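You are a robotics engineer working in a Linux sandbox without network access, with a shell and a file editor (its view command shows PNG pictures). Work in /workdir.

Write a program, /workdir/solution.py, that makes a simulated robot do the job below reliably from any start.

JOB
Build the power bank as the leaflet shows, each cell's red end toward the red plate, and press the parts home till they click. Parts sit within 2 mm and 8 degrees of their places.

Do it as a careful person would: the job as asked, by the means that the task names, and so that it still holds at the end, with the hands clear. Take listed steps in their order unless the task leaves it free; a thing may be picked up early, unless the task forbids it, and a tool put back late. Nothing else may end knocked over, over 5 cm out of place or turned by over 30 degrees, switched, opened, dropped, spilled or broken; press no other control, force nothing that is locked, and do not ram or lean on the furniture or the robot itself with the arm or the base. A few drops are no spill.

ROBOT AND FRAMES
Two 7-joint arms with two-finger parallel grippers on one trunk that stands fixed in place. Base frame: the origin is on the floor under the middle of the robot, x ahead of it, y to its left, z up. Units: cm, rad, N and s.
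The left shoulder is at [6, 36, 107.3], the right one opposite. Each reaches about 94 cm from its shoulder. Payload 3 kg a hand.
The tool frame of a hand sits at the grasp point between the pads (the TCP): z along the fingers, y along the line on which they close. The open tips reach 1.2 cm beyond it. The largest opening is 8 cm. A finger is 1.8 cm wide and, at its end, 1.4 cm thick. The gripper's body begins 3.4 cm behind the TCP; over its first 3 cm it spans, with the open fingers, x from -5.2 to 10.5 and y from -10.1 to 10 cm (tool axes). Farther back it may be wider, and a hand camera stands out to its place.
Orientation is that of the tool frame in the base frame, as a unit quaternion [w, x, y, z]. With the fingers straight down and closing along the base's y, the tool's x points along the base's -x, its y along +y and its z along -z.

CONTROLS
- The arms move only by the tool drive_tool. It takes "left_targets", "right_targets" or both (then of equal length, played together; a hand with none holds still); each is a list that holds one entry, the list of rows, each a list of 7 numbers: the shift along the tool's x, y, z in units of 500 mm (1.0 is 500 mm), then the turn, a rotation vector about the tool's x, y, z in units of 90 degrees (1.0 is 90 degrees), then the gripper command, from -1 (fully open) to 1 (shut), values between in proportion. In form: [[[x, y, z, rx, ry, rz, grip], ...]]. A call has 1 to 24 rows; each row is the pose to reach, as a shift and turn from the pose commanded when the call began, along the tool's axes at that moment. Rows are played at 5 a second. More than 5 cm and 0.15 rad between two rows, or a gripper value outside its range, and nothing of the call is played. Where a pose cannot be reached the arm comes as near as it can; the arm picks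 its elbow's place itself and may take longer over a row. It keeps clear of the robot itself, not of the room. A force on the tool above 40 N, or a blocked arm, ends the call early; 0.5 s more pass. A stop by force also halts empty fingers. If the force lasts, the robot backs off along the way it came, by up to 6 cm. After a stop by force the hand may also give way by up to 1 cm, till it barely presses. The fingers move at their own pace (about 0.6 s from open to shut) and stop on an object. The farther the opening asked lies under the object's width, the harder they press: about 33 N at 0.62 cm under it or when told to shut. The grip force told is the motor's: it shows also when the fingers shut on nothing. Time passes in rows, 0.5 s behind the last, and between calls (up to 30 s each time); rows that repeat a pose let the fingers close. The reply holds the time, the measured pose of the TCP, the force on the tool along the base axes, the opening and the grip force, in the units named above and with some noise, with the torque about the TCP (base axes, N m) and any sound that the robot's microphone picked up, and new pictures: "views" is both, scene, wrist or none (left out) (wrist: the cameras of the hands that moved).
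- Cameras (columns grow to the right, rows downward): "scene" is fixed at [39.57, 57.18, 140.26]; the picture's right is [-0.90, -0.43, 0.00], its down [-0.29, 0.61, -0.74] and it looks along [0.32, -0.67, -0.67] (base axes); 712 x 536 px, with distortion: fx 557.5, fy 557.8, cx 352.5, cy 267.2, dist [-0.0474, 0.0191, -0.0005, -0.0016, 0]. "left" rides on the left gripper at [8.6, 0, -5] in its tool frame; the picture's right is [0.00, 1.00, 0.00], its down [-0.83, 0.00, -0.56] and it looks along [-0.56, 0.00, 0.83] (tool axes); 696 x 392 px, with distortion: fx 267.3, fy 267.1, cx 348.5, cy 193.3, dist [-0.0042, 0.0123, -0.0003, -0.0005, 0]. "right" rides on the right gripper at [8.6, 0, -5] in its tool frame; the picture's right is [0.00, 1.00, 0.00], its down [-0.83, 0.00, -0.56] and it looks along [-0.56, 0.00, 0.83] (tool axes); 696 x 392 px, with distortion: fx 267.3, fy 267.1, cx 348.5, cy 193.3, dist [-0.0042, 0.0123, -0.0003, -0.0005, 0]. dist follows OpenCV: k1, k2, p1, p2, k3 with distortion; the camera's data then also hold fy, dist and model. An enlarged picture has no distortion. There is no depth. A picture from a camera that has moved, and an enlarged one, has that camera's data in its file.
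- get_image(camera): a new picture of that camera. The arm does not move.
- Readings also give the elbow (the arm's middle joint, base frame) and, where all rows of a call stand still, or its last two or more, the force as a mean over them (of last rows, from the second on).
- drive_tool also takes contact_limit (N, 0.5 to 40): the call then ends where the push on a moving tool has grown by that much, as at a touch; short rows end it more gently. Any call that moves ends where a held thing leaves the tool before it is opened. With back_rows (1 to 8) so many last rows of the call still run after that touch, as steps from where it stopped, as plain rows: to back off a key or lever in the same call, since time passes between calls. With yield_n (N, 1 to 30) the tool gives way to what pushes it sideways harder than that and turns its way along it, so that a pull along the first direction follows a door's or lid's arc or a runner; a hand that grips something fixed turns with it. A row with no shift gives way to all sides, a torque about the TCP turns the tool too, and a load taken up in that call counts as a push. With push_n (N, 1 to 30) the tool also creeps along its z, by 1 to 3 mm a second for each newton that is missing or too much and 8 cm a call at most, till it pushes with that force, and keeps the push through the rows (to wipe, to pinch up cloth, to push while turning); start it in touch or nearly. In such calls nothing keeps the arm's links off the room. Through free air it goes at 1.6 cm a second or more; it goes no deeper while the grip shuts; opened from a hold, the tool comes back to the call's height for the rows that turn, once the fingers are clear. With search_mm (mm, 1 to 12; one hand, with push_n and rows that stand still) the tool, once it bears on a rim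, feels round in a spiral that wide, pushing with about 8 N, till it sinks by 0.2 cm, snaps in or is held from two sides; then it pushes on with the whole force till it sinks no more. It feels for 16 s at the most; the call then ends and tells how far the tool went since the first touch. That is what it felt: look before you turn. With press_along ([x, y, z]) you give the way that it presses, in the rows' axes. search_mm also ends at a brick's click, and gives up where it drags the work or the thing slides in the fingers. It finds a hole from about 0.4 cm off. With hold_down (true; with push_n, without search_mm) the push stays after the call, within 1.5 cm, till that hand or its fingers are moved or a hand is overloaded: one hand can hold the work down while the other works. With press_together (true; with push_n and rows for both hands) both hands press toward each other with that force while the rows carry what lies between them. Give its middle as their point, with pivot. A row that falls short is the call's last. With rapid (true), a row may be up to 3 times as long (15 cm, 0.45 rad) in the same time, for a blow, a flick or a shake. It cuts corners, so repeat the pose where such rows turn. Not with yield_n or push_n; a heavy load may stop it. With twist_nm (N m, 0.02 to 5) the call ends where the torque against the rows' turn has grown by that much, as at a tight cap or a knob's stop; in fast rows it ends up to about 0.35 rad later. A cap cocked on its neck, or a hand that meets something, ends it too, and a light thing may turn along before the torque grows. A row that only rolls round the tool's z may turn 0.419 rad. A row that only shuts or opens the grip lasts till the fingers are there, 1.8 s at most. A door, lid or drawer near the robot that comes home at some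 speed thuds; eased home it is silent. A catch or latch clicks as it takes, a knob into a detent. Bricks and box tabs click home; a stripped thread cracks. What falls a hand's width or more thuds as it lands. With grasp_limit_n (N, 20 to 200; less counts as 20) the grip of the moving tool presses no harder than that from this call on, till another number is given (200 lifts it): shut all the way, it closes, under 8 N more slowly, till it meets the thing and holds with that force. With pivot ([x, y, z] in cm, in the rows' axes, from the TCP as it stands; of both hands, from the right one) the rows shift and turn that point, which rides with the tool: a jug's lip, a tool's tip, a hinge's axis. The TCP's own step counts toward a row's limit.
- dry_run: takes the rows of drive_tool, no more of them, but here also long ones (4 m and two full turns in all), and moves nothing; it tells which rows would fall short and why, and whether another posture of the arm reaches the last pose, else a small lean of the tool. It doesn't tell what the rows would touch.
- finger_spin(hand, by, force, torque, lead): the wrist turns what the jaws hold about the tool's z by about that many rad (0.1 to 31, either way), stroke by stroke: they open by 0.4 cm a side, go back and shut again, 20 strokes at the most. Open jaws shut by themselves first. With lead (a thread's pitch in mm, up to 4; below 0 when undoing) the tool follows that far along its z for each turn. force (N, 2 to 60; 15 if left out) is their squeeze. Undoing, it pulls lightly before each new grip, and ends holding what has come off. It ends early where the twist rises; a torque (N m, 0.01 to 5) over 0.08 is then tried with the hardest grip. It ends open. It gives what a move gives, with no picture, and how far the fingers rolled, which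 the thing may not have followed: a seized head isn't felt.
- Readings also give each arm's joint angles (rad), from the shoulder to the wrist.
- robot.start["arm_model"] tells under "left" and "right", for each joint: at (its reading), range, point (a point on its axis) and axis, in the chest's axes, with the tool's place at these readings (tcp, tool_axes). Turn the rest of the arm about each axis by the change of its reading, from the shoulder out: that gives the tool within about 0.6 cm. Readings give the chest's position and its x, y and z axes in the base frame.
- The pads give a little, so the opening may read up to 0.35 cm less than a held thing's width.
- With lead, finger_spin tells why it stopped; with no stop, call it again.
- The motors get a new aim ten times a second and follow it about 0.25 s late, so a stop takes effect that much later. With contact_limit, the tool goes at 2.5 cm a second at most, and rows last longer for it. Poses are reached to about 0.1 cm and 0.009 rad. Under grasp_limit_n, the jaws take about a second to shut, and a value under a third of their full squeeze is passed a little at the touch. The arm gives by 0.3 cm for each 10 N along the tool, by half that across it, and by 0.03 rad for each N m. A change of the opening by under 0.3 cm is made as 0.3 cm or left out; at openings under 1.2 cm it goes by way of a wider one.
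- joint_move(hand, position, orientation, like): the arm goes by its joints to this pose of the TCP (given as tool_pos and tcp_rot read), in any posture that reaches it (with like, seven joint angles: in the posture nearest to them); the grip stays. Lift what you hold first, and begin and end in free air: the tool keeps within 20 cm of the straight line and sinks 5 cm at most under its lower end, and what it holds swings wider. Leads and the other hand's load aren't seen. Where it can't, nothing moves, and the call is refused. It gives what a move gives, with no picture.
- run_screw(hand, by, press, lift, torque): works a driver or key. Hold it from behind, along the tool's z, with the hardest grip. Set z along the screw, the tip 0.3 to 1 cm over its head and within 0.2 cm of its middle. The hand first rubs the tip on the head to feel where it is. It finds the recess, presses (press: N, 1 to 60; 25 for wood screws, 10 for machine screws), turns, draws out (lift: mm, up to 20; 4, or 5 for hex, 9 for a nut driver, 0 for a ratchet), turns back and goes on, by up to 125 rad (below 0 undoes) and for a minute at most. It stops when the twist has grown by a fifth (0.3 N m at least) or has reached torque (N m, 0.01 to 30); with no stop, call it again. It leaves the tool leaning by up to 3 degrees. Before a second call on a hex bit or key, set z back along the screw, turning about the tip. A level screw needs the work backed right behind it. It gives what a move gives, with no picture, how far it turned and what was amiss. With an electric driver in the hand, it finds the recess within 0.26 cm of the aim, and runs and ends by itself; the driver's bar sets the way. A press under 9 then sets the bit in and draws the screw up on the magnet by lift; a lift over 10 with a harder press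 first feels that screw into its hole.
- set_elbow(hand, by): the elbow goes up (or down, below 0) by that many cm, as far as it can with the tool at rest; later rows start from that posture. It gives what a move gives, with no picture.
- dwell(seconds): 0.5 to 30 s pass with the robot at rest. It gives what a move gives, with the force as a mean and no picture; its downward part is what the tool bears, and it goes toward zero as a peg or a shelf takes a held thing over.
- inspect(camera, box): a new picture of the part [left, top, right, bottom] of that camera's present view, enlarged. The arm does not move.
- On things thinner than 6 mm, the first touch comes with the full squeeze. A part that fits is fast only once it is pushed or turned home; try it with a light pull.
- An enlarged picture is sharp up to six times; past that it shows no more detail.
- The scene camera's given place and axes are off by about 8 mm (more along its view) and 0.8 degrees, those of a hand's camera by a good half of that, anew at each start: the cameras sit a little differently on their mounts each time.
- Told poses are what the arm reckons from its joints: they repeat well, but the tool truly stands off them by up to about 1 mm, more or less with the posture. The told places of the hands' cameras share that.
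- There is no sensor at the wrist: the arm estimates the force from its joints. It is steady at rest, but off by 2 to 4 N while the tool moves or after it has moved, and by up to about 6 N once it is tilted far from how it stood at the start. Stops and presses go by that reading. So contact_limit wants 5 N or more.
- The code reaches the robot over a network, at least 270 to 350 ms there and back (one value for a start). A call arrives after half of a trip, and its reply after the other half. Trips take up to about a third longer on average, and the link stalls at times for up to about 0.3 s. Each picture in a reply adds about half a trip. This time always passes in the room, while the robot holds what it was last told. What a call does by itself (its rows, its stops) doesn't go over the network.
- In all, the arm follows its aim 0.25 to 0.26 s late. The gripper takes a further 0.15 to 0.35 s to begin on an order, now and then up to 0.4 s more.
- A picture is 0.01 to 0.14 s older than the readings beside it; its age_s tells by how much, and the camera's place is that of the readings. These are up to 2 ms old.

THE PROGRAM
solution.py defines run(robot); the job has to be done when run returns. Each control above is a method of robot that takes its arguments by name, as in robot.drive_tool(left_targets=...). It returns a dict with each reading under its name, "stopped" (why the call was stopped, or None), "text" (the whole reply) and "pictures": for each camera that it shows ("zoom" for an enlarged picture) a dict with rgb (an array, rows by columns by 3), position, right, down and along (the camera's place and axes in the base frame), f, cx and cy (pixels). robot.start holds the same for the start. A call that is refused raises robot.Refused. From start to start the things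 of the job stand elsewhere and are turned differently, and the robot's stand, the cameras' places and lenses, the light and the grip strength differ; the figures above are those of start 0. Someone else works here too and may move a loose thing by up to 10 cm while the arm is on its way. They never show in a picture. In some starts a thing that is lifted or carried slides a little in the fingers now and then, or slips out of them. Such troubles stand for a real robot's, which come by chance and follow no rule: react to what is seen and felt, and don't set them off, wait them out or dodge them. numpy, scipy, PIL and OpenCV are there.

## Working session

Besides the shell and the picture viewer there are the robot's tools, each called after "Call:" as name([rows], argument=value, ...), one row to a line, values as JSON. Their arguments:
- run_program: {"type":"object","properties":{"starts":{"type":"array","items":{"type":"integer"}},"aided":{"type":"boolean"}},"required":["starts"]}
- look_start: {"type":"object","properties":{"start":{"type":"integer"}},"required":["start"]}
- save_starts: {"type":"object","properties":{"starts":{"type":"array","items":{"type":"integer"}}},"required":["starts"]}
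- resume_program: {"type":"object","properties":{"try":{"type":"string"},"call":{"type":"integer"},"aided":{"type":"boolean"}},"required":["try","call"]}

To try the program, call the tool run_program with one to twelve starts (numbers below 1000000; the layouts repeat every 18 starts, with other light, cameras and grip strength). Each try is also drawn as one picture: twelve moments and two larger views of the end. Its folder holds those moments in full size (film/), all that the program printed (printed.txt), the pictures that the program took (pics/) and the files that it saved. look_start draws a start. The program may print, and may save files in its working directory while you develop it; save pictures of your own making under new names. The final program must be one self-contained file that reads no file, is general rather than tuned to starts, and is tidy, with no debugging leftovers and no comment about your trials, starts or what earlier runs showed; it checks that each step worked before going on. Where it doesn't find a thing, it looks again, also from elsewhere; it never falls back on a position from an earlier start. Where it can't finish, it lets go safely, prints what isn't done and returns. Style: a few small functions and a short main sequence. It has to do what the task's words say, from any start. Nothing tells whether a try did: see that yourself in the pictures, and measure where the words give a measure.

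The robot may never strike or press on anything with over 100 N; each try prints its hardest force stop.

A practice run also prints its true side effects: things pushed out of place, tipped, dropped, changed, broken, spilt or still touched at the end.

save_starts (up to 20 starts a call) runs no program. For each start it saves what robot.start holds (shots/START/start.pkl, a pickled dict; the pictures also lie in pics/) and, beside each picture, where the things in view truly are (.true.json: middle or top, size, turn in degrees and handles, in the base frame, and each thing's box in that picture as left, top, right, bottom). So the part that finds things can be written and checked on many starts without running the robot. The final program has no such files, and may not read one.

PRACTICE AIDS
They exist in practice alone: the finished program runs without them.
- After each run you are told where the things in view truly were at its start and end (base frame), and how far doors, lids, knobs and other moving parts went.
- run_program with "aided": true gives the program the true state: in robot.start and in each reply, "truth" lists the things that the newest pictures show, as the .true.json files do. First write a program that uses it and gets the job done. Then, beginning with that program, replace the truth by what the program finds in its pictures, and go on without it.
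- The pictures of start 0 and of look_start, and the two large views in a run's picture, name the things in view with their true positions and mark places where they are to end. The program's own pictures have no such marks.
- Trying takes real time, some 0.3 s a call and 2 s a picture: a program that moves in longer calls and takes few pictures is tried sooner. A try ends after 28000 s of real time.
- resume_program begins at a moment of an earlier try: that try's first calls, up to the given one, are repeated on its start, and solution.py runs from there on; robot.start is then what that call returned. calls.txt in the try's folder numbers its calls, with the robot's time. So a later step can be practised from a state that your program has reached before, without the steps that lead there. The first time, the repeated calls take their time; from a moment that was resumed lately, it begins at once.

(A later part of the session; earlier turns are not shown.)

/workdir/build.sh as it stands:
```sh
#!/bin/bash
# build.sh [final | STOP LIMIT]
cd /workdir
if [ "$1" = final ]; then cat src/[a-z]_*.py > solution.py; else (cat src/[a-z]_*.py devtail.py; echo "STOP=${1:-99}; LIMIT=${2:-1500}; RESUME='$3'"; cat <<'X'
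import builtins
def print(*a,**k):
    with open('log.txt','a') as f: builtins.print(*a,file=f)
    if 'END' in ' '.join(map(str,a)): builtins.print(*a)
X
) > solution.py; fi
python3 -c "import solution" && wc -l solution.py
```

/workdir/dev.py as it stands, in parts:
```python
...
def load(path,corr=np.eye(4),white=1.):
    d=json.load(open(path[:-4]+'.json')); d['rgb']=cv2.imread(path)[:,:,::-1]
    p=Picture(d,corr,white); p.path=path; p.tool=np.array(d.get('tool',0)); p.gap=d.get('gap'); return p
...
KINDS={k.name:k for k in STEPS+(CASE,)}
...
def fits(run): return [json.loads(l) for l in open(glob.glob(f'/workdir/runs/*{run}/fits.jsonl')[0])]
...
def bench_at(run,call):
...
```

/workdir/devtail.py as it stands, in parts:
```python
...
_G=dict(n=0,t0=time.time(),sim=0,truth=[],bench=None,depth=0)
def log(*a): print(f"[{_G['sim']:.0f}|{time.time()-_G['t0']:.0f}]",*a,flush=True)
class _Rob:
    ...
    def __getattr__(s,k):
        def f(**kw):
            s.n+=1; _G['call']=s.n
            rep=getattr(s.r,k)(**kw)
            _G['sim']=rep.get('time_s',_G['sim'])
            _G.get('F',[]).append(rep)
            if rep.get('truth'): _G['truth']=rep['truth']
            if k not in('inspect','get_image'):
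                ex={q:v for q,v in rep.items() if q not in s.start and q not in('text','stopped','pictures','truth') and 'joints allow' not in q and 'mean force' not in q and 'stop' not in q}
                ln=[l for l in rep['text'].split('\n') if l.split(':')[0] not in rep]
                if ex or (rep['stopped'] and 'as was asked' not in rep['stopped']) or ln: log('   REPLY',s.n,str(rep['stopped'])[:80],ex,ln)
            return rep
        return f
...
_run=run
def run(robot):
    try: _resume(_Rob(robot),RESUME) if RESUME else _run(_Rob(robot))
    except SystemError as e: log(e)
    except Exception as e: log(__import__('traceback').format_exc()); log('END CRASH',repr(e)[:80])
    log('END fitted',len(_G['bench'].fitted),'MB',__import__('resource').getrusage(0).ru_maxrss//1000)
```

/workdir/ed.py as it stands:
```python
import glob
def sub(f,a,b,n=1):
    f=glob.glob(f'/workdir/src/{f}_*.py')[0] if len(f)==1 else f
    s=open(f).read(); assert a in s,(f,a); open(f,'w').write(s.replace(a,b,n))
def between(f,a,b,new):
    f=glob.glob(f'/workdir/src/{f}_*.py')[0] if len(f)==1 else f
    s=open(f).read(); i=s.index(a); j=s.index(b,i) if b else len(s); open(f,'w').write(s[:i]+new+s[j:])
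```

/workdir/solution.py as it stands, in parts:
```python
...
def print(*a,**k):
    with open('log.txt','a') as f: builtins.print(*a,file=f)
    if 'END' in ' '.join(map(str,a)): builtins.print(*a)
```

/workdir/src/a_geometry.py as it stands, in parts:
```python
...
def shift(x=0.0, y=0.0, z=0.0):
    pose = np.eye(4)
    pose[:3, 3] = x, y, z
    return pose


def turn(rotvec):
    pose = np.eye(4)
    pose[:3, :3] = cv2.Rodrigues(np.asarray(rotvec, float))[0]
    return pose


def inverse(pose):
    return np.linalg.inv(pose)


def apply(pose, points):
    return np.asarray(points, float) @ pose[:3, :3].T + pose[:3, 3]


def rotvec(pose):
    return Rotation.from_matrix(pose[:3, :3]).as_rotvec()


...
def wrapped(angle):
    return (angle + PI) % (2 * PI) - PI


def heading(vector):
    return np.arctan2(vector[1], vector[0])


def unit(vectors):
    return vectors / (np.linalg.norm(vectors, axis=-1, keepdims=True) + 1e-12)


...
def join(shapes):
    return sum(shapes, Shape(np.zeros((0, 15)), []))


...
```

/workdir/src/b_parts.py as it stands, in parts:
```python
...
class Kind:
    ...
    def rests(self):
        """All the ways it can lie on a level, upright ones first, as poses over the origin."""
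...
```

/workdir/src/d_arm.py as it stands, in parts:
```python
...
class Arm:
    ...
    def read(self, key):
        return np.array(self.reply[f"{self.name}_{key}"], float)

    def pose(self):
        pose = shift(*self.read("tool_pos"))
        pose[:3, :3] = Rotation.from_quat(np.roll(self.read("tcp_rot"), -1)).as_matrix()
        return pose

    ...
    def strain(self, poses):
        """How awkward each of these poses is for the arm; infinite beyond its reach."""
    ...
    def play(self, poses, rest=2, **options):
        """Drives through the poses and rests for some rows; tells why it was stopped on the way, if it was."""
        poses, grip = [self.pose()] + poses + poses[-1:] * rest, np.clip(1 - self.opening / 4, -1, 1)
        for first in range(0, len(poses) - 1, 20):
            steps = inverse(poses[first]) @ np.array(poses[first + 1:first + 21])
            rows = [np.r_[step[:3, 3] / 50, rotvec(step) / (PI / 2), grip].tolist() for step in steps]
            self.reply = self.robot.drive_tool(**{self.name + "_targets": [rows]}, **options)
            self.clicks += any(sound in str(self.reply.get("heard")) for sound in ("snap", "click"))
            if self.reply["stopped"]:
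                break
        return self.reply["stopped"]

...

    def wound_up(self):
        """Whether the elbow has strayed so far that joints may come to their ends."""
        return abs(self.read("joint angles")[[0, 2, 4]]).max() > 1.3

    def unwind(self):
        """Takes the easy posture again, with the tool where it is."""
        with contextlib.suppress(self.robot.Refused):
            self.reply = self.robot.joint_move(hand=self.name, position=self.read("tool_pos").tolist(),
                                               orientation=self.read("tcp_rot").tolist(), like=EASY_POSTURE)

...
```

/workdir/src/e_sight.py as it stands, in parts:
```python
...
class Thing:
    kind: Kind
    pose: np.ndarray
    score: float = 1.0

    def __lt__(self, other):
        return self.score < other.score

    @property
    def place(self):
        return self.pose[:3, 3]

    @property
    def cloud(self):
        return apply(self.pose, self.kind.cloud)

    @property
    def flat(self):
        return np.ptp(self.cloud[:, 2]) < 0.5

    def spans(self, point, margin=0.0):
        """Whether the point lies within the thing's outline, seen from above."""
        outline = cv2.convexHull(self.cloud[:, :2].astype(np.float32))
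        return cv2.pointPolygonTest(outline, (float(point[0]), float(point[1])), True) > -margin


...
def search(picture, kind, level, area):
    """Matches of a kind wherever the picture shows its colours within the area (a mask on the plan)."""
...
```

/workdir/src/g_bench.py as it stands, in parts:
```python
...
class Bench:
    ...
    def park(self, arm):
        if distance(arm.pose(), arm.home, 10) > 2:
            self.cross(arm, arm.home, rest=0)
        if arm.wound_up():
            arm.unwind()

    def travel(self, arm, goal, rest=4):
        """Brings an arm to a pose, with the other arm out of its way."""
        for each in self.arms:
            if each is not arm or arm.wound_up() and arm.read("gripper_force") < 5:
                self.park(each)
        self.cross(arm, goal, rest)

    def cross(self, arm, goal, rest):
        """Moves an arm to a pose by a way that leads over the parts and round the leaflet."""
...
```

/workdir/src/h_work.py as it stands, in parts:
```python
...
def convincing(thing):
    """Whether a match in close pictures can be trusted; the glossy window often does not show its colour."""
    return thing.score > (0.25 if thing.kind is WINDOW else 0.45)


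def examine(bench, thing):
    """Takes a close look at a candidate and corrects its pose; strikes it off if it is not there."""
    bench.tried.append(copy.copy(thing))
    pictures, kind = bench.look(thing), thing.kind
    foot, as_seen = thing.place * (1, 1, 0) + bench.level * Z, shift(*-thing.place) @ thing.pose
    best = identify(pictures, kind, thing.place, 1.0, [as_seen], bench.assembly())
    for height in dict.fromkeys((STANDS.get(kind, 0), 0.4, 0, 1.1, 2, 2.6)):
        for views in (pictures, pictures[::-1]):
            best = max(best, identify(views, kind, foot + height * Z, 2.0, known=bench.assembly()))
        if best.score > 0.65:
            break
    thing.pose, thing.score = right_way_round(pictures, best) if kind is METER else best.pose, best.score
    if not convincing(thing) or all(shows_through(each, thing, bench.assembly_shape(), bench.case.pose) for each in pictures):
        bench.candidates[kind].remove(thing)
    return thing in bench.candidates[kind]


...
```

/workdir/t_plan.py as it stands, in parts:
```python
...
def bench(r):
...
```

```bash
cd /workdir; grep -h "out of reach" runs/02[0-24]_*/log.txt | sed 's/.*row [0-9]*: //' | cut -c1-60 | sed 's/short by.*//' | sort | uniq -c; grep -c "fell short" runs/02[024]_*/log.txt; cat > ik.py <<'E'
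from dev import *
import pickle
from scipy.optimize import least_squares
S=pickle.load(open(glob.glob('/workdir/shots/*/start.pkl')[0],'rb'))['arm_model']
def fk(name,q):
    m=S[name]; T=np.eye(4)
    for a,p,d in zip(m['axis'],m['point'],np.array(q)-m['at']): T=T@shift(*p)@turn(np.array(a)*d)@shift(*-np.array(p))
    E=shift(*m['tcp']); E[:3,:3]=np.array(m['tool_axes']).T
    return shift(0,0,107.3)@T@E
def ik(name,T,q3=0):
    side=1 if name=='left' else -1
    az=heading(T[:3,3]-20*T[:3,2]-[6,36*side,0]); best=None
    for q7 in (-2.5,-1,.5,1.8):
        def f(v):
            d=inverse(fk(name,np.r_[v[:2],q3,v[2:]]))@T; return np.r_[d[:3,3]/30,rotvec(d)]
        r=least_squares(f,[-az*side,0,2.2,0,1,q7])
        q=np.r_[r.x[:2],q3,r.x[2:]]; q[6]=wrapped(q[6]+.785)-.785
        c=r.cost*1e4+abs(q[4])
        if best is None or c<best[0]: best=c,q,r.cost
    return best[1:]
if __name__=='__main__':
  for r in sorted(glob.glob('runs/02[024]_*')):
    if 'fell short' not in open(r+'/log.txt').read() if os.path.exists(r+'/log.txt') else 1: continue
    c=max(int(f.split('/b')[-1][:-4]) for f in glob.glob(r+'/b*.pkl')); b=bench_at(r[5:],c)
    for a in b.arms:
        for T in a.shunned: print(r,a.name,T[:3,3].round(0),'z',T[:3,2].round(2),'strain',a.strain(T).round(1),ik(a.name,T)[0].round(2))
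E
python3 ik.py
```

```text
      3 joint 1 at its end (1 is at the shoulder); 
     16 joint 1, 2 at its end (1 is at the shoulder); 
runs/020_start100/log.txt:0
runs/020_start101/log.txt:0
runs/020_start104/log.txt:0
runs/020_start105/log.txt:0
runs/020_start78/log.txt:0
runs/020_start85/log.txt:0
runs/020_start91/log.txt:0
runs/020_start92/log.txt:0
runs/020_start93/log.txt:0
runs/020_start94/log.txt:0
runs/020_start95/log.txt:0
runs/020_start99/log.txt:0
runs/022_start101/log.txt:0
runs/022_start104/log.txt:0
runs/022_start105/log.txt:6
runs/022_start107/log.txt:0
runs/022_start108/log.txt:6
runs/022_start91/log.txt:0
runs/024_start106/log.txt:3
runs/024_start108/log.txt:0
runs/024_start85/log.txt:0
runs/024_start91/log.txt:0
runs/022_start105 left [66. 34. 80.] z [ 0. -0. -1.] strain 6.1 [ 0.04  0.58  0.    2.03  0.    0.53 -1.05]
runs/022_start105 left [50.  4. 78.] z [ 0.24  0.67 -0.71] strain 6.1 [ 0.82  0.71  0.    1.87 -0.77  1.13 -0.55]
runs/022_start105 left [60. -0. 79.] z [ 0.21  0.57 -0.79] strain 6.3 [ 0.74  0.87  0.    1.53 -0.67  1.13 -0.77]
runs/022_start105 left [66. -6. 80.] z [-0.   -0.13 -0.99] strain 6.1 [ 0.6   0.87  0.    1.48  0.17  0.72 -1.12]
runs/022_start105 left [57.  3. 78.] z [-0.1   0.6  -0.79] strain 6.3 [ 0.69  0.88  0.    1.48 -0.42  1.33 -0.5 ]
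runs/022_start105 left [67. -6. 81.] z [ 0.13 -0.   -0.99] strain 6.4 [ 0.61  0.89  0.    1.44 -0.11  0.72  0.67]
runs/022_start105 left [67. -6. 81.] z [ 0.13 -0.   -0.99] strain 6.5 [ 0.61  0.88  0.    1.44 -0.11  0.72 -2.47]
runs/022_start108 left [70. -7. 82.] z [ 0.25 -0.02 -0.97] strain 6.6 [ 0.6   0.93  0.    1.37 -0.21  0.62  0.67]
runs/022_start108 left [ 67. -14.  82.] z [ 0.26 -0.02 -0.97] strain 16.9 [ 0.72  1.86  0.   -0.32 -0.15  1.39 -2.5 ]
runs/022_start108 left [85. 10. 84.] z [ 0.32  0.13 -0.94] strain 9.0 [ 0.35  1.11  0.    1.   -0.33  0.8   0.96]
runs/022_start108 left [ 67. -14.  82.] z [ 0.49 -0.04 -0.87] strain 13.6 [ 0.75  2.02  0.   -0.5  -0.33  1.22 -2.43]
runs/022_start108 left [ 67. -14.  81.] z [ 0.26 -0.02 -0.97] strain 16.9 [ 0.72  1.86  0.   -0.31 -0.16  1.39 -2.5 ]
runs/022_start108 left [54. -1. 78.] z [ 0.    0.61 -0.79] strain 6.0 [ 0.79  0.86  0.    1.53 -0.47  1.28 -0.53]
runs/022_start108 left [86. 41. 76.] z [ 0.38 -0.04 -0.93] strain 6.8 [-0.06  1.09  0.    1.3   0.16  0.37 -0.3 ]
runs/022_start108 left [83. 41. 80.] z [ 0.24 -0.03 -0.97] strain 8.5 [-0.07  0.94  0.    1.41  0.1   0.54 -3.4 ]
runs/024_start106 left [46. -2. 77.] z [ 0.12  0.69 -0.71] strain 6.0 [ 0.93  0.8   0.    1.71 -0.57  1.29 -0.48]
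runs/024_start106 left [56. -5. 77.] z [ 0.35  0.61 -0.71] strain 6.1 [ 0.86  0.89  0.    1.55 -0.81  1.17 -0.72]
runs/024_start106 left [64. -2. 78.] z [ 0.46  0.54 -0.71] strain 6.2 [ 0.73  0.93  0.    1.49 -0.98  1.03 -0.88]
runs/024_start106 right [55. -5. 78.] z [ 0.    0.01 -1.  ] strain 6.3 [0.57 0.58 0.   2.09 0.02 0.47 0.47]
```

```bash
cd /workdir; python3 - <<'E'
s=open('devtail.py').read()
s=s.replace("""            if k not in('inspect','get_image'):
""","""            if k not in('inspect','get_image'):
                h=kw.get('hand') or ('left' if 'left_targets' in kw else 'right')
                open('q.txt','a').write(f"{s.n} {k} {h} {rep.get(h+'_joint angles')} {rep.get(h+'_elbow')} {rep.get(h+'_tool_pos')} {rep.get(h+'_tcp_rot')} {rep['time_s']}\\n")
""")
open('devtail.py','w').write(s)
E
./build.sh 13 200 /workdir/runs/024_start106/b556.pkl
```

```text
1646 solution.py
```

Call:
resume_program(try="024_start106", call=556, aided=true)

```text
start 106: the program ran to its end; ended at 1224 s after 2 calls; force stops 0; side effects: none; picture: runs/025_start106/film.png
truly, at the start (base frame, cm): power bank case middle [59.9, 6.6, 74.6], turned 18.0 degrees; minus plate middle [59.2, 23.9, 75.6], turned -88.0 degrees; plus plate middle [59.3, 19.7, 75.6], turned -88.0 degrees; minus plate middle [59.5, 15.5, 75.6], turned -88.0 degrees; cell cradle middle [39.5, 4.4, 74.7], turned 48.0 degrees; lithium cell middle [61.8, -2.1, 75.1], turned 6.0 degrees; lithium cell middle [60.0, -10.7, 75.1], turned -10.0 degrees; cell cradle middle [54.8, -4.8, 74.7], turned 5.0 degrees; lithium cell middle [36.7, -3.5, 75.1], turned -132.0 degrees; lithium cell middle [60.6, 33.5, 75.1], turned 160.0 degrees; control board middle [52.7,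 -21.8, 75.9], turned -85.0 degrees; cell clamp middle [46.1, -7.2, 74.8], turned -113.0 degrees; cell clamp middle [46.3, 7.0, 74.8], turned 96.0 degrees; charge meter middle [73.6, -23.9, 74.9], turned -32.0 degrees; switch block middle [44.2, 8.2, 74.7], turned -128.0 degrees; power bank lid middle [38.4, -17.6, 75.1], turned -91.0 degrees
truly, at the end (base frame, cm): power bank case middle [59.6, 6.4, 74.6], turned 19.0 degrees; minus plate middle [64.4, 8.0, 75.4], turned -161.0 degrees; plus plate middle [57.8, 5.8, 75.4], turned -161.0 degrees; minus plate middle [51.3, 3.6, 75.4], turned -161.0 degrees; cell cradle middle [61.1, 6.9, 74.9], turned 19.0 degrees; lithium cell middle [54.9, 3.7, 75.5], turned 18.0 degrees; lithium cell middle [61.4, 5.9, 75.5], turned -162.0 degrees; cell cradle middle [54.6, 4.7, 74.9], turned -162.0 degrees; lithium cell middle [60.7, 8.0, 75.5], turned -161.0 degrees; lithium cell middle [54.3, 5.7, 75.5], turned 19.0 degrees; control board middle [66.4, 8.7, 75.0], turned 19.0 degrees; cell clamp middle [61.1, 6.9, 76.1], turned -161.0 degrees; cell clamp middle [54.6, 4.7, 76.1], turned 20.0 degrees; charge meter middle [73.6, -23.9, 74.9], turned -32.0 degrees; switch block middle [47.4, 7.7, 74.7], turned -134.0 degrees; meter window middle [65.4, -19.8, 75.5], turned -85.0 degrees
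[0|876] END fitted 12 MB 117
```

```bash
cd /workdir; python3 - <<'E'
s=open('devtail.py').read()
s=s.replace("""def run(robot):
    try:""","""def run(robot):
    _G['t0']=time.time()
    try:""")
open('devtail.py','w').write(s)
E
./build.sh 13 150 /workdir/runs/024_start106/b556.pkl
```

```text
1647 solution.py
```

Call:
resume_program(try="024_start106", call=556, aided=true)

```text
start 106: the program ran to its end; ended at 1525 s after 141 calls; force stops 0; side effects: none; picture: runs/026_start106/film.png
truly, at the start (base frame, cm): power bank case middle [59.9, 6.6, 74.6], turned 18.0 degrees; minus plate middle [59.2, 23.9, 75.6], turned -88.0 degrees; plus plate middle [59.3, 19.7, 75.6], turned -88.0 degrees; minus plate middle [59.5, 15.5, 75.6], turned -88.0 degrees; cell cradle middle [39.5, 4.4, 74.7], turned 48.0 degrees; lithium cell middle [61.8, -2.1, 75.1], turned 6.0 degrees; lithium cell middle [60.0, -10.7, 75.1], turned -10.0 degrees; cell cradle middle [54.8, -4.8, 74.7], turned 5.0 degrees; lithium cell middle [36.7, -3.5, 75.1], turned -132.0 degrees; lithium cell middle [60.6, 33.5, 75.1], turned 160.0 degrees; control board middle [52.7, -21.8, 75.9], turned -85.0 degrees; cell clamp middle [46.1, -7.2, 74.8], turned -113.0 degrees; cell clamp middle [46.3, 7.0, 74.8], turned 96.0 degrees; charge meter middle [73.6, -23.9, 74.9], turned -32.0 degrees; switch block middle [44.2, 8.2, 74.7], turned -128.0 degrees; power bank lid middle [38.4, -17.6, 75.1], turned -91.0 degrees
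truly, at the end (base frame, cm): power bank case middle [59.6, 6.4, 74.6], turned 19.0 degrees; minus plate middle [64.4, 8.0, 75.4], turned -161.0 degrees; plus plate middle [57.8, 5.8, 75.4], turned -161.0 degrees; minus plate middle [51.3, 3.6, 75.4], turned -161.0 degrees; cell cradle middle [61.1, 6.9, 74.9], turned 19.0 degrees; lithium cell middle [54.9, 3.7, 75.5], turned 18.0 degrees; lithium cell middle [61.4, 5.9, 75.5], turned -162.0 degrees; cell cradle middle [54.6, 4.7, 74.9], turned -162.0 degrees; lithium cell middle [60.7, 8.0, 75.5], turned -161.0 degrees; lithium cell middle [54.3, 5.7, 75.5], turned 19.0 degrees; control board middle [66.4, 8.7, 75.0], turned 19.0 degrees; cell clamp middle [61.1, 6.9, 76.1], turned -161.0 degrees; cell clamp middle [54.6, 4.7, 76.1], turned 20.0 degrees; charge meter middle [73.6, -23.9, 74.9], turned -32.0 degrees; switch block middle [47.5, 7.8, 74.7], turned -134.0 degrees; meter window middle [65.4, -19.8, 75.5], turned -85.0 degrees
[1522|211] END fitted 12 MB 449
```

```bash
cd /workdir; grep left runs/026_start106/q.txt | sed 's/drive_tool//; s/, / /g' | head -70
```

```text
560  left [1.377 0.403 -0.716 2.389 0.552 0.506 -0.087] [14.8 19.29 133.9] [46.87 8.23 83.08] [0.0 0.147 0.989 0.002] 1231.3
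562  left [0.565 -1.047 -0.808 2.691 -0.693 1.377 0.23] [-11.52 54.2 128.09] [36.11 48.02 106.28] [0.001 0.004 1.0 0.001] 1235.3
563  left [2.56 -0.682 -2.047 2.321 -0.984 0.735 -0.621] [29.2 42.38 129.4] [47.74 8.63 83.3] [0.0 0.803 0.595 -0.002] 1240.0
565  left [0.539 -1.028 -0.791 2.695 -0.672 1.361 0.22] [-11.59 53.39 128.59] [36.13 47.97 106.34] [0.001 0.0 1.0 0.0] 1247.6
566  left [2.279 -1.171 -1.913 2.246 -0.866 0.892 -1.309] [31.52 53.92 117.0] [47.27 9.31 82.0] [0.086 0.876 0.412 -0.236] 1252.4
567  left [2.351 -1.243 -1.991 2.189 -0.92 0.855 -1.386] [33.21 52.7 114.3] [47.58 8.07 78.21] [0.1 0.889 0.378 -0.239] 1255.0
569  left [2.358 -1.25 -2.004 2.178 -0.925 0.85 -1.389] [33.3 52.61 114.0] [47.76 8.12 77.64] [0.1 0.889 0.378 -0.239] 1257.7
570  left [2.375 -1.272 -2.04 2.166 -0.955 0.82 -1.396] [33.71 52.4 112.99] [47.72 8.14 75.8] [0.104 0.889 0.377 -0.238] 1260.8
571  left [2.375 -1.274 -2.042 2.164 -0.955 0.82 -1.396] [33.71 52.4 112.99] [47.73 8.15 75.75] [0.104 0.889 0.377 -0.238] 1263.0
572  left [2.351 -1.251 -2.0 2.185 -0.93 0.845 -1.391] [33.19 52.81 114.0] [47.75 8.19 77.75] [0.104 0.889 0.377 -0.238] 1265.0
573  left [2.857 -1.721 -1.557 1.873 -1.728 2.122 -0.309] [38.3 36.78 102.71] [46.37 0.4 81.31] [-0.191 0.785 0.569 0.152] 1269.1
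574  left [2.857 -1.728 -1.569 1.874 -1.731 2.112 -0.295] [38.3 36.9 102.38] [46.14 0.37 80.6] [-0.192 0.783 0.573 0.151] 1270.1
575  left [2.279 -1.447 -1.929 2.159 -1.121 0.99 -1.302] [32.51 55.1 108.42] [47.7 8.16 77.26] [0.105 0.888 0.377 -0.239] 1275.0
576  left [2.279 -1.447 -1.927 2.159 -1.121 0.99 -1.302] [32.51 55.1 108.42] [47.7 8.15 77.27] [0.105 0.888 0.377 -0.239] 1276.0
577  left [2.293 -1.461 -1.957 2.143 -1.138 0.972 -1.309] [32.71 54.8 107.72] [47.77 8.13 75.75] [0.105 0.888 0.377 -0.239] 1279.3
578  left [2.295 -1.456 -1.957 2.145 -1.145 0.969 -1.302] [32.8 54.71 107.81] [47.76 8.12 75.76] [0.104 0.89 0.377 -0.235] 1281.3
579  left [2.271 -1.424 -1.901 2.175 -1.105 1.0 -1.29] [32.39 55.19 109.29] [47.73 8.14 78.75] [0.104 0.89 0.377 -0.235] 1283.1
580  left [2.243 -1.391 -1.831 2.201 -1.054 1.038 -1.279] [31.79 55.7 110.9] [47.73 8.14 82.26] [0.104 0.889 0.378 -0.235] 1285.0
582  left [0.696 -1.112 -0.88 2.681 -0.757 1.436 0.264] [-9.91 57.52 125.99] [36.66 46.73 105.57] [-0.007 0.038 0.999 -0.006] 1291.3
583  left [0.654 -1.115 -0.86 2.672 -0.754 1.447 0.293] [-10.78 56.8 125.99] [36.28 48.04 106.37] [-0.002 0.004 1.0 -0.001] 1292.5
584  left [1.56 0.188 -1.251 2.012 0.288 1.489 0.194] [13.89 27.58 137.92] [49.81 16.26 104.36] [-0.208 -0.001 0.978 0.002] 1296.2
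589  left [0.66 -1.145 -0.866 2.683 -0.771 1.461 0.321] [-11.2 57.2 125.21] [35.93 48.03 106.19] [0.0 -0.003 1.0 -0.001] 1301.4
590  left [2.672 -0.75 -2.061 1.445 -0.538 1.52 0.625] [31.1 40.62 127.69] [67.59 16.12 103.6] [-0.11 0.002 0.994 0.001] 1305.6
595  left [0.665 -1.141 -0.866 2.679 -0.768 1.464 0.318] [-11.01 57.3 125.3] [35.99 47.91 106.29] [-0.002 -0.001 1.0 -0.001] 1311.1
607  left [2.672 -0.571 -2.142 2.353 -0.86 0.642 1.093] [27.71 39.21 131.52] [46.65 7.81 83.3] [0.0 0.053 0.999 -0.001] 1333.4
609  left [0.702 -1.182 -0.883 2.674 -0.803 1.494 0.342] [-10.69 58.5 124.1] [36.1 48.02 106.36] [0.002 0.001 1.0 0.001] 1337.5
610  left [2.452 -0.878 -1.913 2.309 -1.182 0.906 -0.126] [31.1 46.6 125.41] [47.2 8.34 83.29] [-0.001 0.676 0.737 0.002] 1341.7
612  left [0.689 -1.161 -0.887 2.674 -0.791 1.48 0.328] [-10.68 58.02 124.69] [36.11 48.14 106.11] [-0.003 0.001 1.0 -0.002] 1348.8
613  left [2.199 -1.412 -1.822 2.225 -1.091 1.065 -1.183] [30.98 56.82 110.3] [47.45 9.4 82.16] [0.092 0.873 0.417 -0.235] 1354.4
614  left [2.267 -1.464 -1.897 2.164 -1.141 1.021 -1.271] [32.3 55.3 108.0] [47.77 7.97 78.24] [0.104 0.888 0.381 -0.236] 1357.8
616  left [2.281 -1.429 -1.927 2.166 -1.105 0.977 -1.295] [32.49 55.0 108.91] [47.72 8.12 77.64] [0.106 0.886 0.381 -0.24] 1360.5
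617  left [2.306 -1.447 -1.962 2.14 -1.121 0.967 -1.309] [32.88 54.41 108.11] [47.68 8.03 75.71] [0.1 0.888 0.379 -0.241] 1363.5
618  left [2.306 -1.445 -1.962 2.14 -1.121 0.967 -1.309] [32.88 54.41 108.11] [47.68 8.04 75.71] [0.1 0.888 0.379 -0.241] 1365.8
619  left [2.288 -1.424 -1.923 2.162 -1.094 0.99 -1.3] [32.6 54.81 109.1] [47.6 8.02 77.78] [0.1 0.888 0.379 -0.241] 1367.8
620  left [2.857 -1.623 -1.623 1.805 -1.847 1.916 -0.668] [38.6 36.9 105.21] [53.42 -1.19 81.22] [-0.129 0.861 0.461 0.174] 1371.3
621  left [2.855 -1.662 -1.604 1.806 -1.88 1.941 -0.675] [38.5 37.0 104.21] [53.38 -1.21 80.98] [-0.128 0.861 0.461 0.173] 1372.7
622  left [2.29 -1.443 -1.925 2.154 -1.115 1.002 -1.285] [32.73 54.82 108.49] [47.66 8.06 77.26] [0.096 0.887 0.383 -0.24] 1377.3
623  left [2.302 -1.461 -1.955 2.138 -1.136 0.984 -1.304] [32.89 54.49 107.71] [47.66 8.0 75.72] [0.099 0.889 0.377 -0.24] 1380.6
624  left [2.299 -1.464 -1.955 2.138 -1.136 0.981 -1.309] [32.8 54.6 107.61] [47.71 8.0 75.71] [0.102 0.889 0.376 -0.241] 1382.8
625  left [2.274 -1.433 -1.901 2.168 -1.096 1.011 -1.297] [32.4 55.08 109.02] [47.64 8.06 78.63] [0.102 0.889 0.376 -0.241] 1384.7
626  left [2.246 -1.4 -1.829 2.194 -1.044 1.051 -1.283] [31.9 55.6 110.58] [47.64 8.02 82.29] [0.102 0.889 0.376 -0.241] 1386.5
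628  left [0.681 -1.114 -0.873 2.69 -0.749 1.431 0.26] [-10.18 57.3 126.01] [36.38 46.72 105.51] [-0.006 0.036 0.999 -0.008] 1392.8
629  left [0.646 -1.124 -0.857 2.681 -0.752 1.445 0.302] [-11.21 56.7 125.81] [36.03 48.01 106.32] [0.0 -0.002 1.0 -0.003] 1394.0
630  left [1.318 0.421 -1.11 1.806 0.433 1.593 0.07] [17.19 22.09 134.6] [54.65 15.4 104.22] [-0.211 0.002 0.978 0.004] 1398.0
635  left [0.644 -1.134 -0.855 2.69 -0.763 1.447 0.305] [-11.29 56.78 125.6] [35.87 47.93 106.16] [0.002 0.0 1.0 0.001] 1403.3
636  left [2.857 -0.929 -2.11 1.086 -0.639 1.67 0.586] [34.69 37.0 122.8] [72.88 15.6 103.74] [-0.111 -0.002 0.994 -0.001] 1407.6
641  left [0.682 -1.162 -0.883 2.679 -0.789 1.473 0.325] [-10.9 57.9 124.71] [36.07 48.04 106.09] [0.001 0.002 1.0 -0.002] 1413.2
653  left [1.518 0.473 -0.843 2.358 0.682 0.565 0.815] [13.2 17.11 132.9] [46.96 7.5 83.2] [0.001 -0.335 0.942 0.001] 1435.3
655  left [0.696 -1.169 -0.883 2.67 -0.791 1.489 0.332] [-10.7 58.19 124.41] [36.1 48.05 106.35] [-0.001 0.002 1.0 -0.002] 1439.8
656  left [2.571 -0.674 -2.051 2.337 -0.993 0.724 0.572] [28.99 42.1 129.61] [47.02 8.4 83.11] [0.0 0.34 0.941 0.001] 1444.0
658  left [0.677 -1.159 -0.869 2.679 -0.78 1.477 0.326] [-11.01 57.7 124.81] [35.92 47.92 106.34] [0.0 0.0 1.0 0.001] 1450.9
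659  left [2.213 -1.389 -1.827 2.22 -1.079 1.061 -1.18] [31.2 56.4 110.99] [47.54 9.41 82.05] [0.084 0.874 0.42 -0.231] 1456.5
660  left [2.276 -1.447 -1.902 2.162 -1.124 1.021 -1.274] [32.51 55.11 108.61] [47.78 8.13 78.17] [0.097 0.888 0.382 -0.236] 1459.9
662  left [2.283 -1.45 -1.913 2.157 -1.133 1.012 -1.274] [32.6 54.91 108.29] [47.72 8.02 77.61] [0.097 0.888 0.382 -0.236] 1462.6
663  left [2.311 -1.429 -1.967 2.143 -1.112 0.955 -1.312] [33.01 54.31 108.6] [47.73 8.09 75.77] [0.101 0.889 0.379 -0.238] 1465.6
664  left [2.311 -1.429 -1.967 2.143 -1.112 0.955 -1.312] [33.01 54.31 108.6] [47.73 8.09 75.77] [0.101 0.889 0.379 -0.238] 1467.8
665  left [2.293 -1.408 -1.929 2.162 -1.086 0.977 -1.306] [32.69 54.59 109.6] [47.76 8.06 77.8] [0.101 0.889 0.379 -0.238] 1469.9
666  left [2.859 -1.702 -1.593 1.71 -2.128 1.92 -0.93] [38.41 36.8 102.99] [61.15 0.18 81.22] [-0.116 0.876 0.4 0.243] 1473.5
667  left [2.857 -1.702 -1.593 1.712 -2.126 1.92 -0.932] [38.4 36.91 103.0] [61.14 0.22 81.21] [-0.115 0.877 0.399 0.242] 1474.8
668  left [2.264 -1.508 -1.899 2.152 -1.178 1.052 -1.262] [32.32 55.39 106.61] [47.69 8.08 77.31] [0.098 0.888 0.381 -0.237] 1479.4
669  left [2.293 -1.468 -1.95 2.142 -1.15 0.986 -1.302] [32.71 54.71 107.5] [47.75 8.09 75.78] [0.102 0.89 0.376 -0.237] 1482.7
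670  left [2.293 -1.468 -1.95 2.142 -1.15 0.986 -1.302] [32.71 54.71 107.5] [47.75 8.1 75.78] [0.102 0.89 0.376 -0.237] 1484.9
671  left [2.271 -1.438 -1.895 2.169 -1.11 1.016 -1.29] [32.39 55.19 108.92] [47.74 8.11 78.74] [0.102 0.89 0.376 -0.237] 1486.8
672  left [2.243 -1.403 -1.826 2.196 -1.059 1.054 -1.278] [31.9 55.7 110.48] [47.71 8.08 82.31] [0.102 0.89 0.376 -0.237] 1488.6
674  left [0.679 -1.119 -0.874 2.695 -0.756 1.433 0.267] [-10.28 57.3 125.89] [36.3 46.73 105.4] [-0.006 0.034 0.999 -0.007] 1494.9
675  left [0.649 -1.133 -0.864 2.683 -0.761 1.45 0.302] [-11.21 56.88 125.59] [35.95 48.1 106.13] [-0.001 0.0 1.0 -0.002] 1496.1
676  left [1.6 -0.012 -1.288 2.1 0.113 1.445 0.281] [13.89 33.88 138.9] [48.76 19.85 104.47] [-0.207 -0.001 0.978 0.001] 1499.6
681  left [0.66 -1.145 -0.864 2.683 -0.77 1.466 0.316] [-11.2 57.21 125.2] [35.83 47.99 106.25] [-0.002 -0.002 1.0 0.0] 1504.4
682  left [2.553 -0.693 -2.03 1.548 -0.515 1.48 0.578] [29.19 42.6 129.31] [66.71 19.79 103.7] [-0.107 0.002 0.994 0.0] 1508.4
687  left [0.651 -1.131 -0.855 2.681 -0.756 1.457 0.305] [-11.1 56.91 125.7] [35.89 47.91 106.39] [-0.002 0.0 1.0 0.0] 1513.8
```

```bash
cd /workdir; grep right runs/026_start106/q.txt | sed 's/drive_tool//; s/, / /g' | head -24; python3 - <<'E'
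from ed import *
between('d','    def wound_up(self):','    def unwind(','''    def twist(self):
        """How far the upper arm has wound round; it grows over many moves, till joints come to their ends."""
        return abs(self.read("joint angles")[2])

''')
sub('g','        if arm.wound_up():\n','        if arm.twist() > 0.3:\n')
sub('g','arm.wound_up() and','arm.twist() > 1.1 and')
E
./build.sh 14 400 /workdir/runs/024_start106/b556.pkl
```

```text
559  right [-0.133 -0.74 -0.234 2.747 -0.169 1.126 -0.236] [-9.5 -35.91 136.0] [35.93 -47.99 106.25] [0.002 -0.002 1.0 0.002] 1226.9
581  right [-0.133 -0.738 -0.232 2.745 -0.169 1.126 -0.234] [-9.4 -35.89 136.09] [36.0 -47.93 106.27] [0.001 -0.002 1.0 0.001] 1286.4
596  right [0.19 0.063 0.175 2.023 0.138 1.45 0.328] [15.61 -32.71 138.3] [49.8 -16.34 104.36] [-0.208 0.002 0.978 0.0] 1314.7
601  right [0.187 0.475 0.133 1.464 0.007 1.417 0.312] [27.11 -30.89 131.69] [67.71 -16.33 103.63] [-0.111 0.002 0.994 -0.001] 1319.7
606  right [-0.147 -0.73 -0.22 2.742 -0.161 1.122 -0.246] [-9.21 -35.61 136.19] [36.07 -48.07 106.18] [0.0 -0.002 1.0 0.001] 1328.9
627  right [-0.147 -0.73 -0.22 2.744 -0.161 1.121 -0.246] [-9.1 -35.59 136.22] [36.11 -48.05 106.16] [0.0 -0.002 1.0 0.001] 1387.9
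642  right [0.182 0.211 0.176 1.824 0.11 1.503 0.333] [20.09 -31.88 136.51] [54.8 -15.48 104.47] [-0.208 0.0 0.978 0.001] 1417.0
647  right [0.201 0.691 0.129 1.115 -0.017 1.555 0.312] [31.7 -29.68 126.41] [72.76 -15.45 103.62] [-0.112 0.001 0.994 -0.002] 1422.0
652  right [-0.18 -0.731 -0.194 2.752 -0.14 1.11 -0.267] [-9.22 -34.9 136.21] [35.96 -48.11 106.01] [0.003 -0.002 1.0 0.002] 1430.6
673  right [-0.18 -0.73 -0.192 2.751 -0.14 1.11 -0.265] [-9.09 -34.9 136.28] [36.02 -48.08 106.0] [0.003 -0.001 1.0 0.001] 1490.0
688  right [0.113 -0.009 0.194 2.105 0.126 1.443 0.265] [13.6 -33.5 139.01] [48.62 -19.85 104.49] [-0.206 -0.001 0.979 0.001] 1517.2
693  right [0.113 0.41 0.157 1.567 -0.005 1.388 0.269] [25.79 -32.4 133.0] [66.59 -19.92 103.49] [-0.113 0.002 0.994 -0.002] 1522.4
1647 solution.py
```

Call:
resume_program(try="024_start106", call=556, aided=true)

```text
start 106: the program ran to its end; ended at 1556 s after 125 calls; force stops 0; side effects: none; picture: runs/027_start106/film.png
truly, at the start (base frame, cm): power bank case middle [59.9, 6.6, 74.6], turned 18.0 degrees; minus plate middle [59.2, 23.9, 75.6], turned -88.0 degrees; plus plate middle [59.3, 19.7, 75.6], turned -88.0 degrees; minus plate middle [59.5, 15.5, 75.6], turned -88.0 degrees; cell cradle middle [39.5, 4.4, 74.7], turned 48.0 degrees; lithium cell middle [61.8, -2.1, 75.1], turned 6.0 degrees; lithium cell middle [60.0, -10.7, 75.1], turned -10.0 degrees; cell cradle middle [54.8, -4.8, 74.7], turned 5.0 degrees; lithium cell middle [36.7, -3.5, 75.1], turned -132.0 degrees; lithium cell middle [60.6, 33.5, 75.1], turned 160.0 degrees; control board middle [52.7, -21.8, 75.9], turned -85.0 degrees; cell clamp middle [46.1, -7.2, 74.8], turned -113.0 degrees;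 cell clamp middle [46.3, 7.0, 74.8], turned 96.0 degrees; charge meter middle [73.6, -23.9, 74.9], turned -32.0 degrees; switch block middle [44.2, 8.2, 74.7], turned -128.0 degrees; power bank lid middle [38.4, -17.6, 75.1], turned -91.0 degrees
truly, at the end (base frame, cm): power bank case middle [59.5, 6.4, 74.6], turned 19.0 degrees; minus plate middle [64.3, 8.0, 75.4], turned -161.0 degrees; plus plate middle [57.8, 5.8, 75.4], turned -161.0 degrees; minus plate middle [51.3, 3.6, 75.4], turned -161.0 degrees; cell cradle middle [61.1, 7.0, 74.9], turned 19.0 degrees; lithium cell middle [54.9, 3.7, 75.5], turned 18.0 degrees; lithium cell middle [61.4, 5.9, 75.5], turned -162.0 degrees; cell cradle middle [54.6, 4.7, 74.9], turned -162.0 degrees; lithium cell middle [60.7, 8.0, 75.5], turned -161.0 degrees; lithium cell middle [54.2, 5.8, 75.5], turned 19.0 degrees; control board middle [66.3, 8.7, 75.0], turned 19.0 degrees; cell clamp middle [61.1, 6.9, 76.1], turned -161.0 degrees; cell clamp middle [54.6, 4.7, 76.1], turned 20.0 degrees; charge meter middle [65.5, 9.1, 75.7], turned -160.0 degrees; switch block middle [66.1, 7.3, 75.7], turned -161.0 degrees; power bank lid middle [38.4, -17.6, 75.1], turned -91.0 degrees
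[1555|282] END fitted 14 MB 244
```

```bash
cd /workdir; python3 an.py 027_ | cut -c1-300; grep unwind runs/027_start106/log.txt; awk '{gsub(/[\[\],]/,""); printf "%s%s:%s ", $1, substr($3,1,1) (($2=="joint_move")?"J":""), $6}' runs/027_start106/q.txt; grep -B1 joint_move runs/027_start106/q.txt | sed 's/, / /g' | head
```

```text
027_start106 
  swit12#558: >swi.97; 
  mete13#609: >met.00; >met.97; 
  lid14#681: [1555|282] END fitted 14 MB 244
[1370|127]   unwind left [ 0.54 -1.04 -0.79  2.7  -0.68  1.36  0.22] [-0.39 -0.73  0.01  2.75  0.01  1.11 -0.39]
[1474|207]   unwind right [ 0.42 -0.96 -0.71  2.72 -0.58  1.3   0.14] [-0.38 -0.73  0.    2.75  0.    1.12 -0.38]
559r:-0.23 560l:-0.716 562l:-0.438 564l:-0.117 566l:-0.113 567l:-0.096 568l:-0.096 569l:-0.105 570l:-0.602 571l:-0.593 572l:-0.579 573l:-0.578 574l:-0.595 575l:-0.368 577l:-0.653 579l:-0.316 581l:-0.307 582l:-0.29 583l:-0.29 584l:-0.312 585l:-0.714 586l:-0.693 588l:-0.693 589l:-0.658 591l:-0.658 592l:-0.653 593l:-0.653 594l:-0.702 595l:-0.681 597l:-0.407 599l:-0.162 600l:-0.154 601l:-0.152 602l:-0.15 603l:-0.148 604l:-0.148 605l:-0.152 606l:-0.365 608l:-0.646 610l:-0.791 611lJ:0.005 612r:-0.003 614r:0.218 616r:0.361 618r:0.37 619r:0.358 620r:0.358 621r:0.37 622r:0.579 623r:0.478 624r:0.447 625r:0.447 626r:0.524 627r:0.323 629r:0.044 631r:-0.855 633r:-0.848 634r:-0.833 635r:-0.833 636r:-0.841 637r:-0.168 638r:-0.117 639r:-0.112 640r:-0.112 641r:-0.108 642r:-0.031 644r:-0.304 646r:-0.707 647rJ:0.003 648l:0.258 649l:0.264 651l:0.258 652l:0.239 653l:0.239 654l:0.264 655l:-0.058 656l:-0.058 658l:-0.056 659l:-0.047 661l:-0.042 662l:-0.038 663l:-0.042 664l:-0.044 665l:-0.044 666l:0.042 668l:-0.255 670l:-0.304 671l:-0.293 672l:-0.286 673l:-0.286 674l:-0.284 675l:-0.283 676l:-0.284 677l:-0.302 678l:-0.23 680l:0.051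 610 drive_tool left [0.538 -1.038 -0.791 2.704 -0.679 1.363 0.222] [-11.9 53.51 128.31] [35.86 47.94 106.19] [0.003 0.001 1.0 0.001] 1367.0
611 joint_move left [-0.386 -0.726 0.005 2.752 0.005 1.112 -0.386] [-7.71 30.4 136.41] [35.88 47.93 106.23] [0.002 0.002 1.0 0.0] 1369.5
--
646 drive_tool right [0.421 -0.96 -0.707 2.716 -0.583 1.3 0.145] [-12.1 -49.99 130.61] [35.73 -47.87 106.31] [0.001 0.003 1.0 0.001] 1471.9
647 joint_move right [-0.384 -0.733 0.003 2.754 0.003 1.119 -0.375] [-7.91 -30.4 136.29] [35.73 -47.84 106.31] [0.001 0.004 1.0 0.001] 1474.2
```

```bash
cd /workdir; cat > t_z.py <<'E'
from dev import *
import re
for r in sorted(glob.glob('runs/02[024]_*')):
    if not os.path.exists(r+'/fits.jsonl'): continue
    lvl=float(re.search(r'level (\S+)',open(r+'/log.txt').read())[1]); out={}
    for f in fits(r[5:]):
        if f['tag'].startswith('examine') and f['score']>.55 and f['kind'] in('cell','cradle','clamp','switch','meter','lid'):
            T=np.array(f['pose']); low=apply(T,KINDS[f['kind']].cloud)[:,2]; z=T[2,3]-abs(T[2,:3]).round()@KINDS[f['kind']].size/2 if f['kind']!='cell' else T[2,3]-.915
            if z-lvl<.6:
                d=json.load(open(f"{r}/p{f['pics'][0]:03}.json")); out.setdefault(round(d['corr'][0][3],3),[]).append(f"{f['kind'][:2]}{100*(z-lvl):.0f}")
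    print(r[5:],' | '.join(' '.join(v) for v in out.values()))
E
python3 t_z.py
```

```text
020_start100 cr-5 cr-4 li-1 | ce34 ce-7 ce-9 ce-13 ce20 cl-1 cl-5 sw-11 sw-10 sw-10 me-3 me-15
020_start101 cr3 | cr-6 ce-8 ce25
020_start104 sw13 cr-5 cr-12
020_start105 cr-5 cr-7 me-7 | me37 cl-2
020_start78 cr-4 cr-2 ce0 ce-2 ce3 ce0 ce42 cl5 cl5 | sw-11 sw-10 me-11 me-6 me-17 li-11
020_start85 sw9 cr-7 cr-11 ce-5 ce-6 ce-9 ce-6 cl-4 cl-2 sw-11 me-7 | me-19 li-19
020_start91 cr-9 cr-8 | ce1
020_start92 cr-9 sw-5 sw-8 me-4 me-10 li-13 | cr-15 ce-9 ce-7 ce14 ce31 ce-9 cl-5 cl-7
020_start93 cr-5 cr-3 ce37 ce-6 ce17 ce-9 cl-1 cl-3 sw-4 me-9 | sw36 sw-6 me37 me-4 li-5
020_start94 cr-5 cr-10 li2 | ce-3 ce27 ce40 ce42 cl-1 cl-2 sw-4 sw-3 me-0 me1 me-5
020_start95 cr-10 cr-10 cl-3 sw-9 sw-9 sw-6 me-3 me-10 li-7 | cr-10 ce36 ce-6 ce-6 ce37 cl-1
020_start99 cr-6 cr-6 cl-4 cl-1 sw-9 sw-9 me-4 me-13 li-9 | ce-3 ce16 ce-5 ce-3
022_start101 cr3 sw42 sw-6 sw-8 me-1 me-8 li1 | cr-9 ce-7 ce23 ce-8 ce40 cl-8 cl-4
022_start104 sw12 cr-5 cr-8 ce-4 ce-6 ce22 ce-9 ce-13 cl-4 cl-3 sw-7 me-6 me-0 me-9 me2 me-10 me-0 me-6 me-2 me-6 me-9 li-5
022_start105 cr-4 cr-10 cl3 sw-5 li-4 | ce39 ce-2 ce-0 ce2 ce43 cl5 sw-12 sw-13 sw-10 sw-11 me33 me30 me-15 me-14 me-15
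022_start107 sw10 cl-0 me-10 li-7 | cr-6 cr-9 ce-3 ce-4 ce-5 ce-6 cl-2 sw-1 me-3
022_start108 cr-6 cr-4 ce2 ce-2 cl-0 cl4 sw37 sw-5 me22 me-1 me1 me-3 me-0 me-1 me1 me-3 me2 me-6 me-6 li-6 | ce-5 ce-5 ce-2 ce-3 ce0 ce-4 ce-1 ce-5
022_start91 cr-8 cr-7 | ce0 ce0 ce0 ce0 cl4
024_start106 cr-7 cr-8 cr-7 ce0 ce-4 cl3 cl-1 me3 me-6 me-13 li2 li1 | ce-3 ce-6 sw-9 sw-4 sw-12 sw-15 sw-13 sw-18
024_start108 cr-1 cr3 cr2 ce-0 ce2 cl7 cl7 sw40 sw-0 me27 me2 me-3 li-2 | ce-5 ce-1 ce-3
024_start85 sw10 cr-4 ce-6 ce-10 ce-8 ce-8 cl-5 cl-2 sw-11 me-3 | cr-18 me-23 li-16 li-18
024_start91 cr-8 cr-7 cr-6 cl1 sw-7 sw-5 me1 me-14 li-2 | ce-1 ce-1 ce-0 ce-1 cl-0
```

```bash
cd /workdir; cat > t_z2.py <<'E'
from dev import *
import re
rows={}
def terr(r,f,name):
    d=json.load(open(f"{r}/p{f['pics'][-1]:03}.json")); T=np.array(f['pose'])
    c=[t['centre'] for t in d['truth'] if np.linalg.norm(np.array(t['centre'])-T[:3,3])<1 and name in t['name']]
    return (T[:3,3]-c[0] if c else None),np.array(d['tool'])
for r in sorted(glob.glob('runs/02[024]_*')):
    if not os.path.exists(r+'/fits.jsonl'): continue
    lvl=float(re.search(r'level (\S+)',open(r+'/log.txt').read())[1]); res=None; F=fits(r[5:])
    for i,f in enumerate(F[:-3]):
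        if f['tag']=='pick':
            T=np.array(f['pose']); z=T[2,3]-abs(T[2,:3]).round()@KINDS[f['kind']].size/2 if f['kind']!='cell' else T[2,3]-.915; res=z-lvl
            if [g['tag'] for g in F[i+1:i+4]]==['held','track','held']:
                n=f['kind'].split()[0]
                h,tool=terr(r,F[i+3],n); c,_=terr(r,F[i+2],'case')
                if h is None or c is None: continue
                x=unit(tool[:3,0]*[1,1,0]); y=np.cross(Z,x)
                rows.setdefault(f['kind'],[]).append([res,(h-c)@x,(h-c)@y,h[2],c[2],h@x,c@x])
for k,v in rows.items():
    v=np.array(v); w=v[(v[:,0]<.12)|(k not in('cell',))]
    print(k,len(w),'mean res,relx,rely,hz,cz,hx,cx',np.median(w,0).round(2),'sd',w.std(0).round(2),'slope',np.polyfit(w[:,0],w[:,1],1).round(2),np.polyfit(w[:,0],w[:,3]-w[:,4],1).round(2))
E
python3 t_z2.py
```

```text
cradle 44 mean res,relx,rely,hz,cz,hx,cx [-0.05 -0.05  0.   -0.02  0.03 -0.04  0.03] sd [0.03 0.04 0.04 0.06 0.04 0.06 0.05] slope [ 0.33 -0.04] [ 0.53 -0.02]
minus plate 43 mean res,relx,rely,hz,cz,hx,cx [ 0.35 -0.05 -0.02 -0.03  0.03 -0.03  0.02] sd [0.05 0.07 0.05 0.09 0.04 0.06 0.05] slope [ 0.69 -0.3 ] [ 0.77 -0.33]
plus plate 21 mean res,relx,rely,hz,cz,hx,cx [ 0.4   0.   -0.    0.02  0.01  0.02  0.02] sd [0.05 0.07 0.04 0.1  0.04 0.07 0.04] slope [ 0.87 -0.34] [ 0.04 -0.05]
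cell 56 mean res,relx,rely,hz,cz,hx,cx [-0.02 -0.04 -0.01  0.01  0.03  0.01  0.06] sd [0.03 0.08 0.05 0.06 0.05 0.07 0.05] slope [-0.07 -0.05] [ 0.25 -0.02]
clamp 35 mean res,relx,rely,hz,cz,hx,cx [-0.01 -0.03 -0.    0.01  0.03  0.03  0.05] sd [0.04 0.07 0.05 0.05 0.04 0.07 0.05] slope [ 0.36 -0.03] [ 0.37 -0.02]
board 17 mean res,relx,rely,hz,cz,hx,cx [ 1.1  -0.02  0.03  0.01  0.03  0.04  0.04] sd [0.3  0.06 0.05 0.06 0.04 0.05 0.05] slope [ 0.08 -0.1 ] [ 0.1  -0.13]
switch 20 mean res,relx,rely,hz,cz,hx,cx [-0.05 -0.1   0.01 -0.04  0.02 -0.06  0.05] sd [0.31 0.06 0.05 0.07 0.05 0.06 0.05] slope [-0.04 -0.1 ] [-0.01 -0.09]
meter 17 mean res,relx,rely,hz,cz,hx,cx [-0.09 -0.06 -0.01 -0.03  0.02 -0.04  0.04] sd [0.05 0.08 0.04 0.05 0.05 0.06 0.06] slope [ 0.83 -0.01] [ 0.56 -0.02]
lid 17 mean res,relx,rely,hz,cz,hx,cx [-0.05 -0.04 -0.02 -0.03  0.04 -0.    0.07] sd [0.05 0.08 0.03 0.06 0.04 0.06 0.06] slope [ 0.16 -0.03] [ 0.77 -0.02]
```

```bash
cd /workdir; python3 - <<'E'
from ed import *
sub('h','''    if not convincing(thing) or all(shows''','''    thing.pose = shift(z=max(bench.level - thing.underside, 0)) @ thing.pose
    if not convincing(thing) or all(shows''')
sub('e','''    @property
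    def flat(self):''','''    @property
    def underside(self):
        """The height of the middle of the face on which it rests."""
        return self.place[2] - self.kind.size[abs(self.pose[2, :3]).argmax()] / 2

    @property
    def flat(self):''')
E
cat src/*.py | awk '{n=length($0)} n>120{a++} n>130{b++} n>140{c++} END{print a,b,c}'; python3 -m black --version; python3 -m pyflakes --version; python3 -m pycodestyle --version; ./build.sh 99 4500
```

```text
61 26 4
1653 solution.py
python3.13: No module named black
python3.13: No module named pyflakes
python3.13: No module named pycodestyle
```

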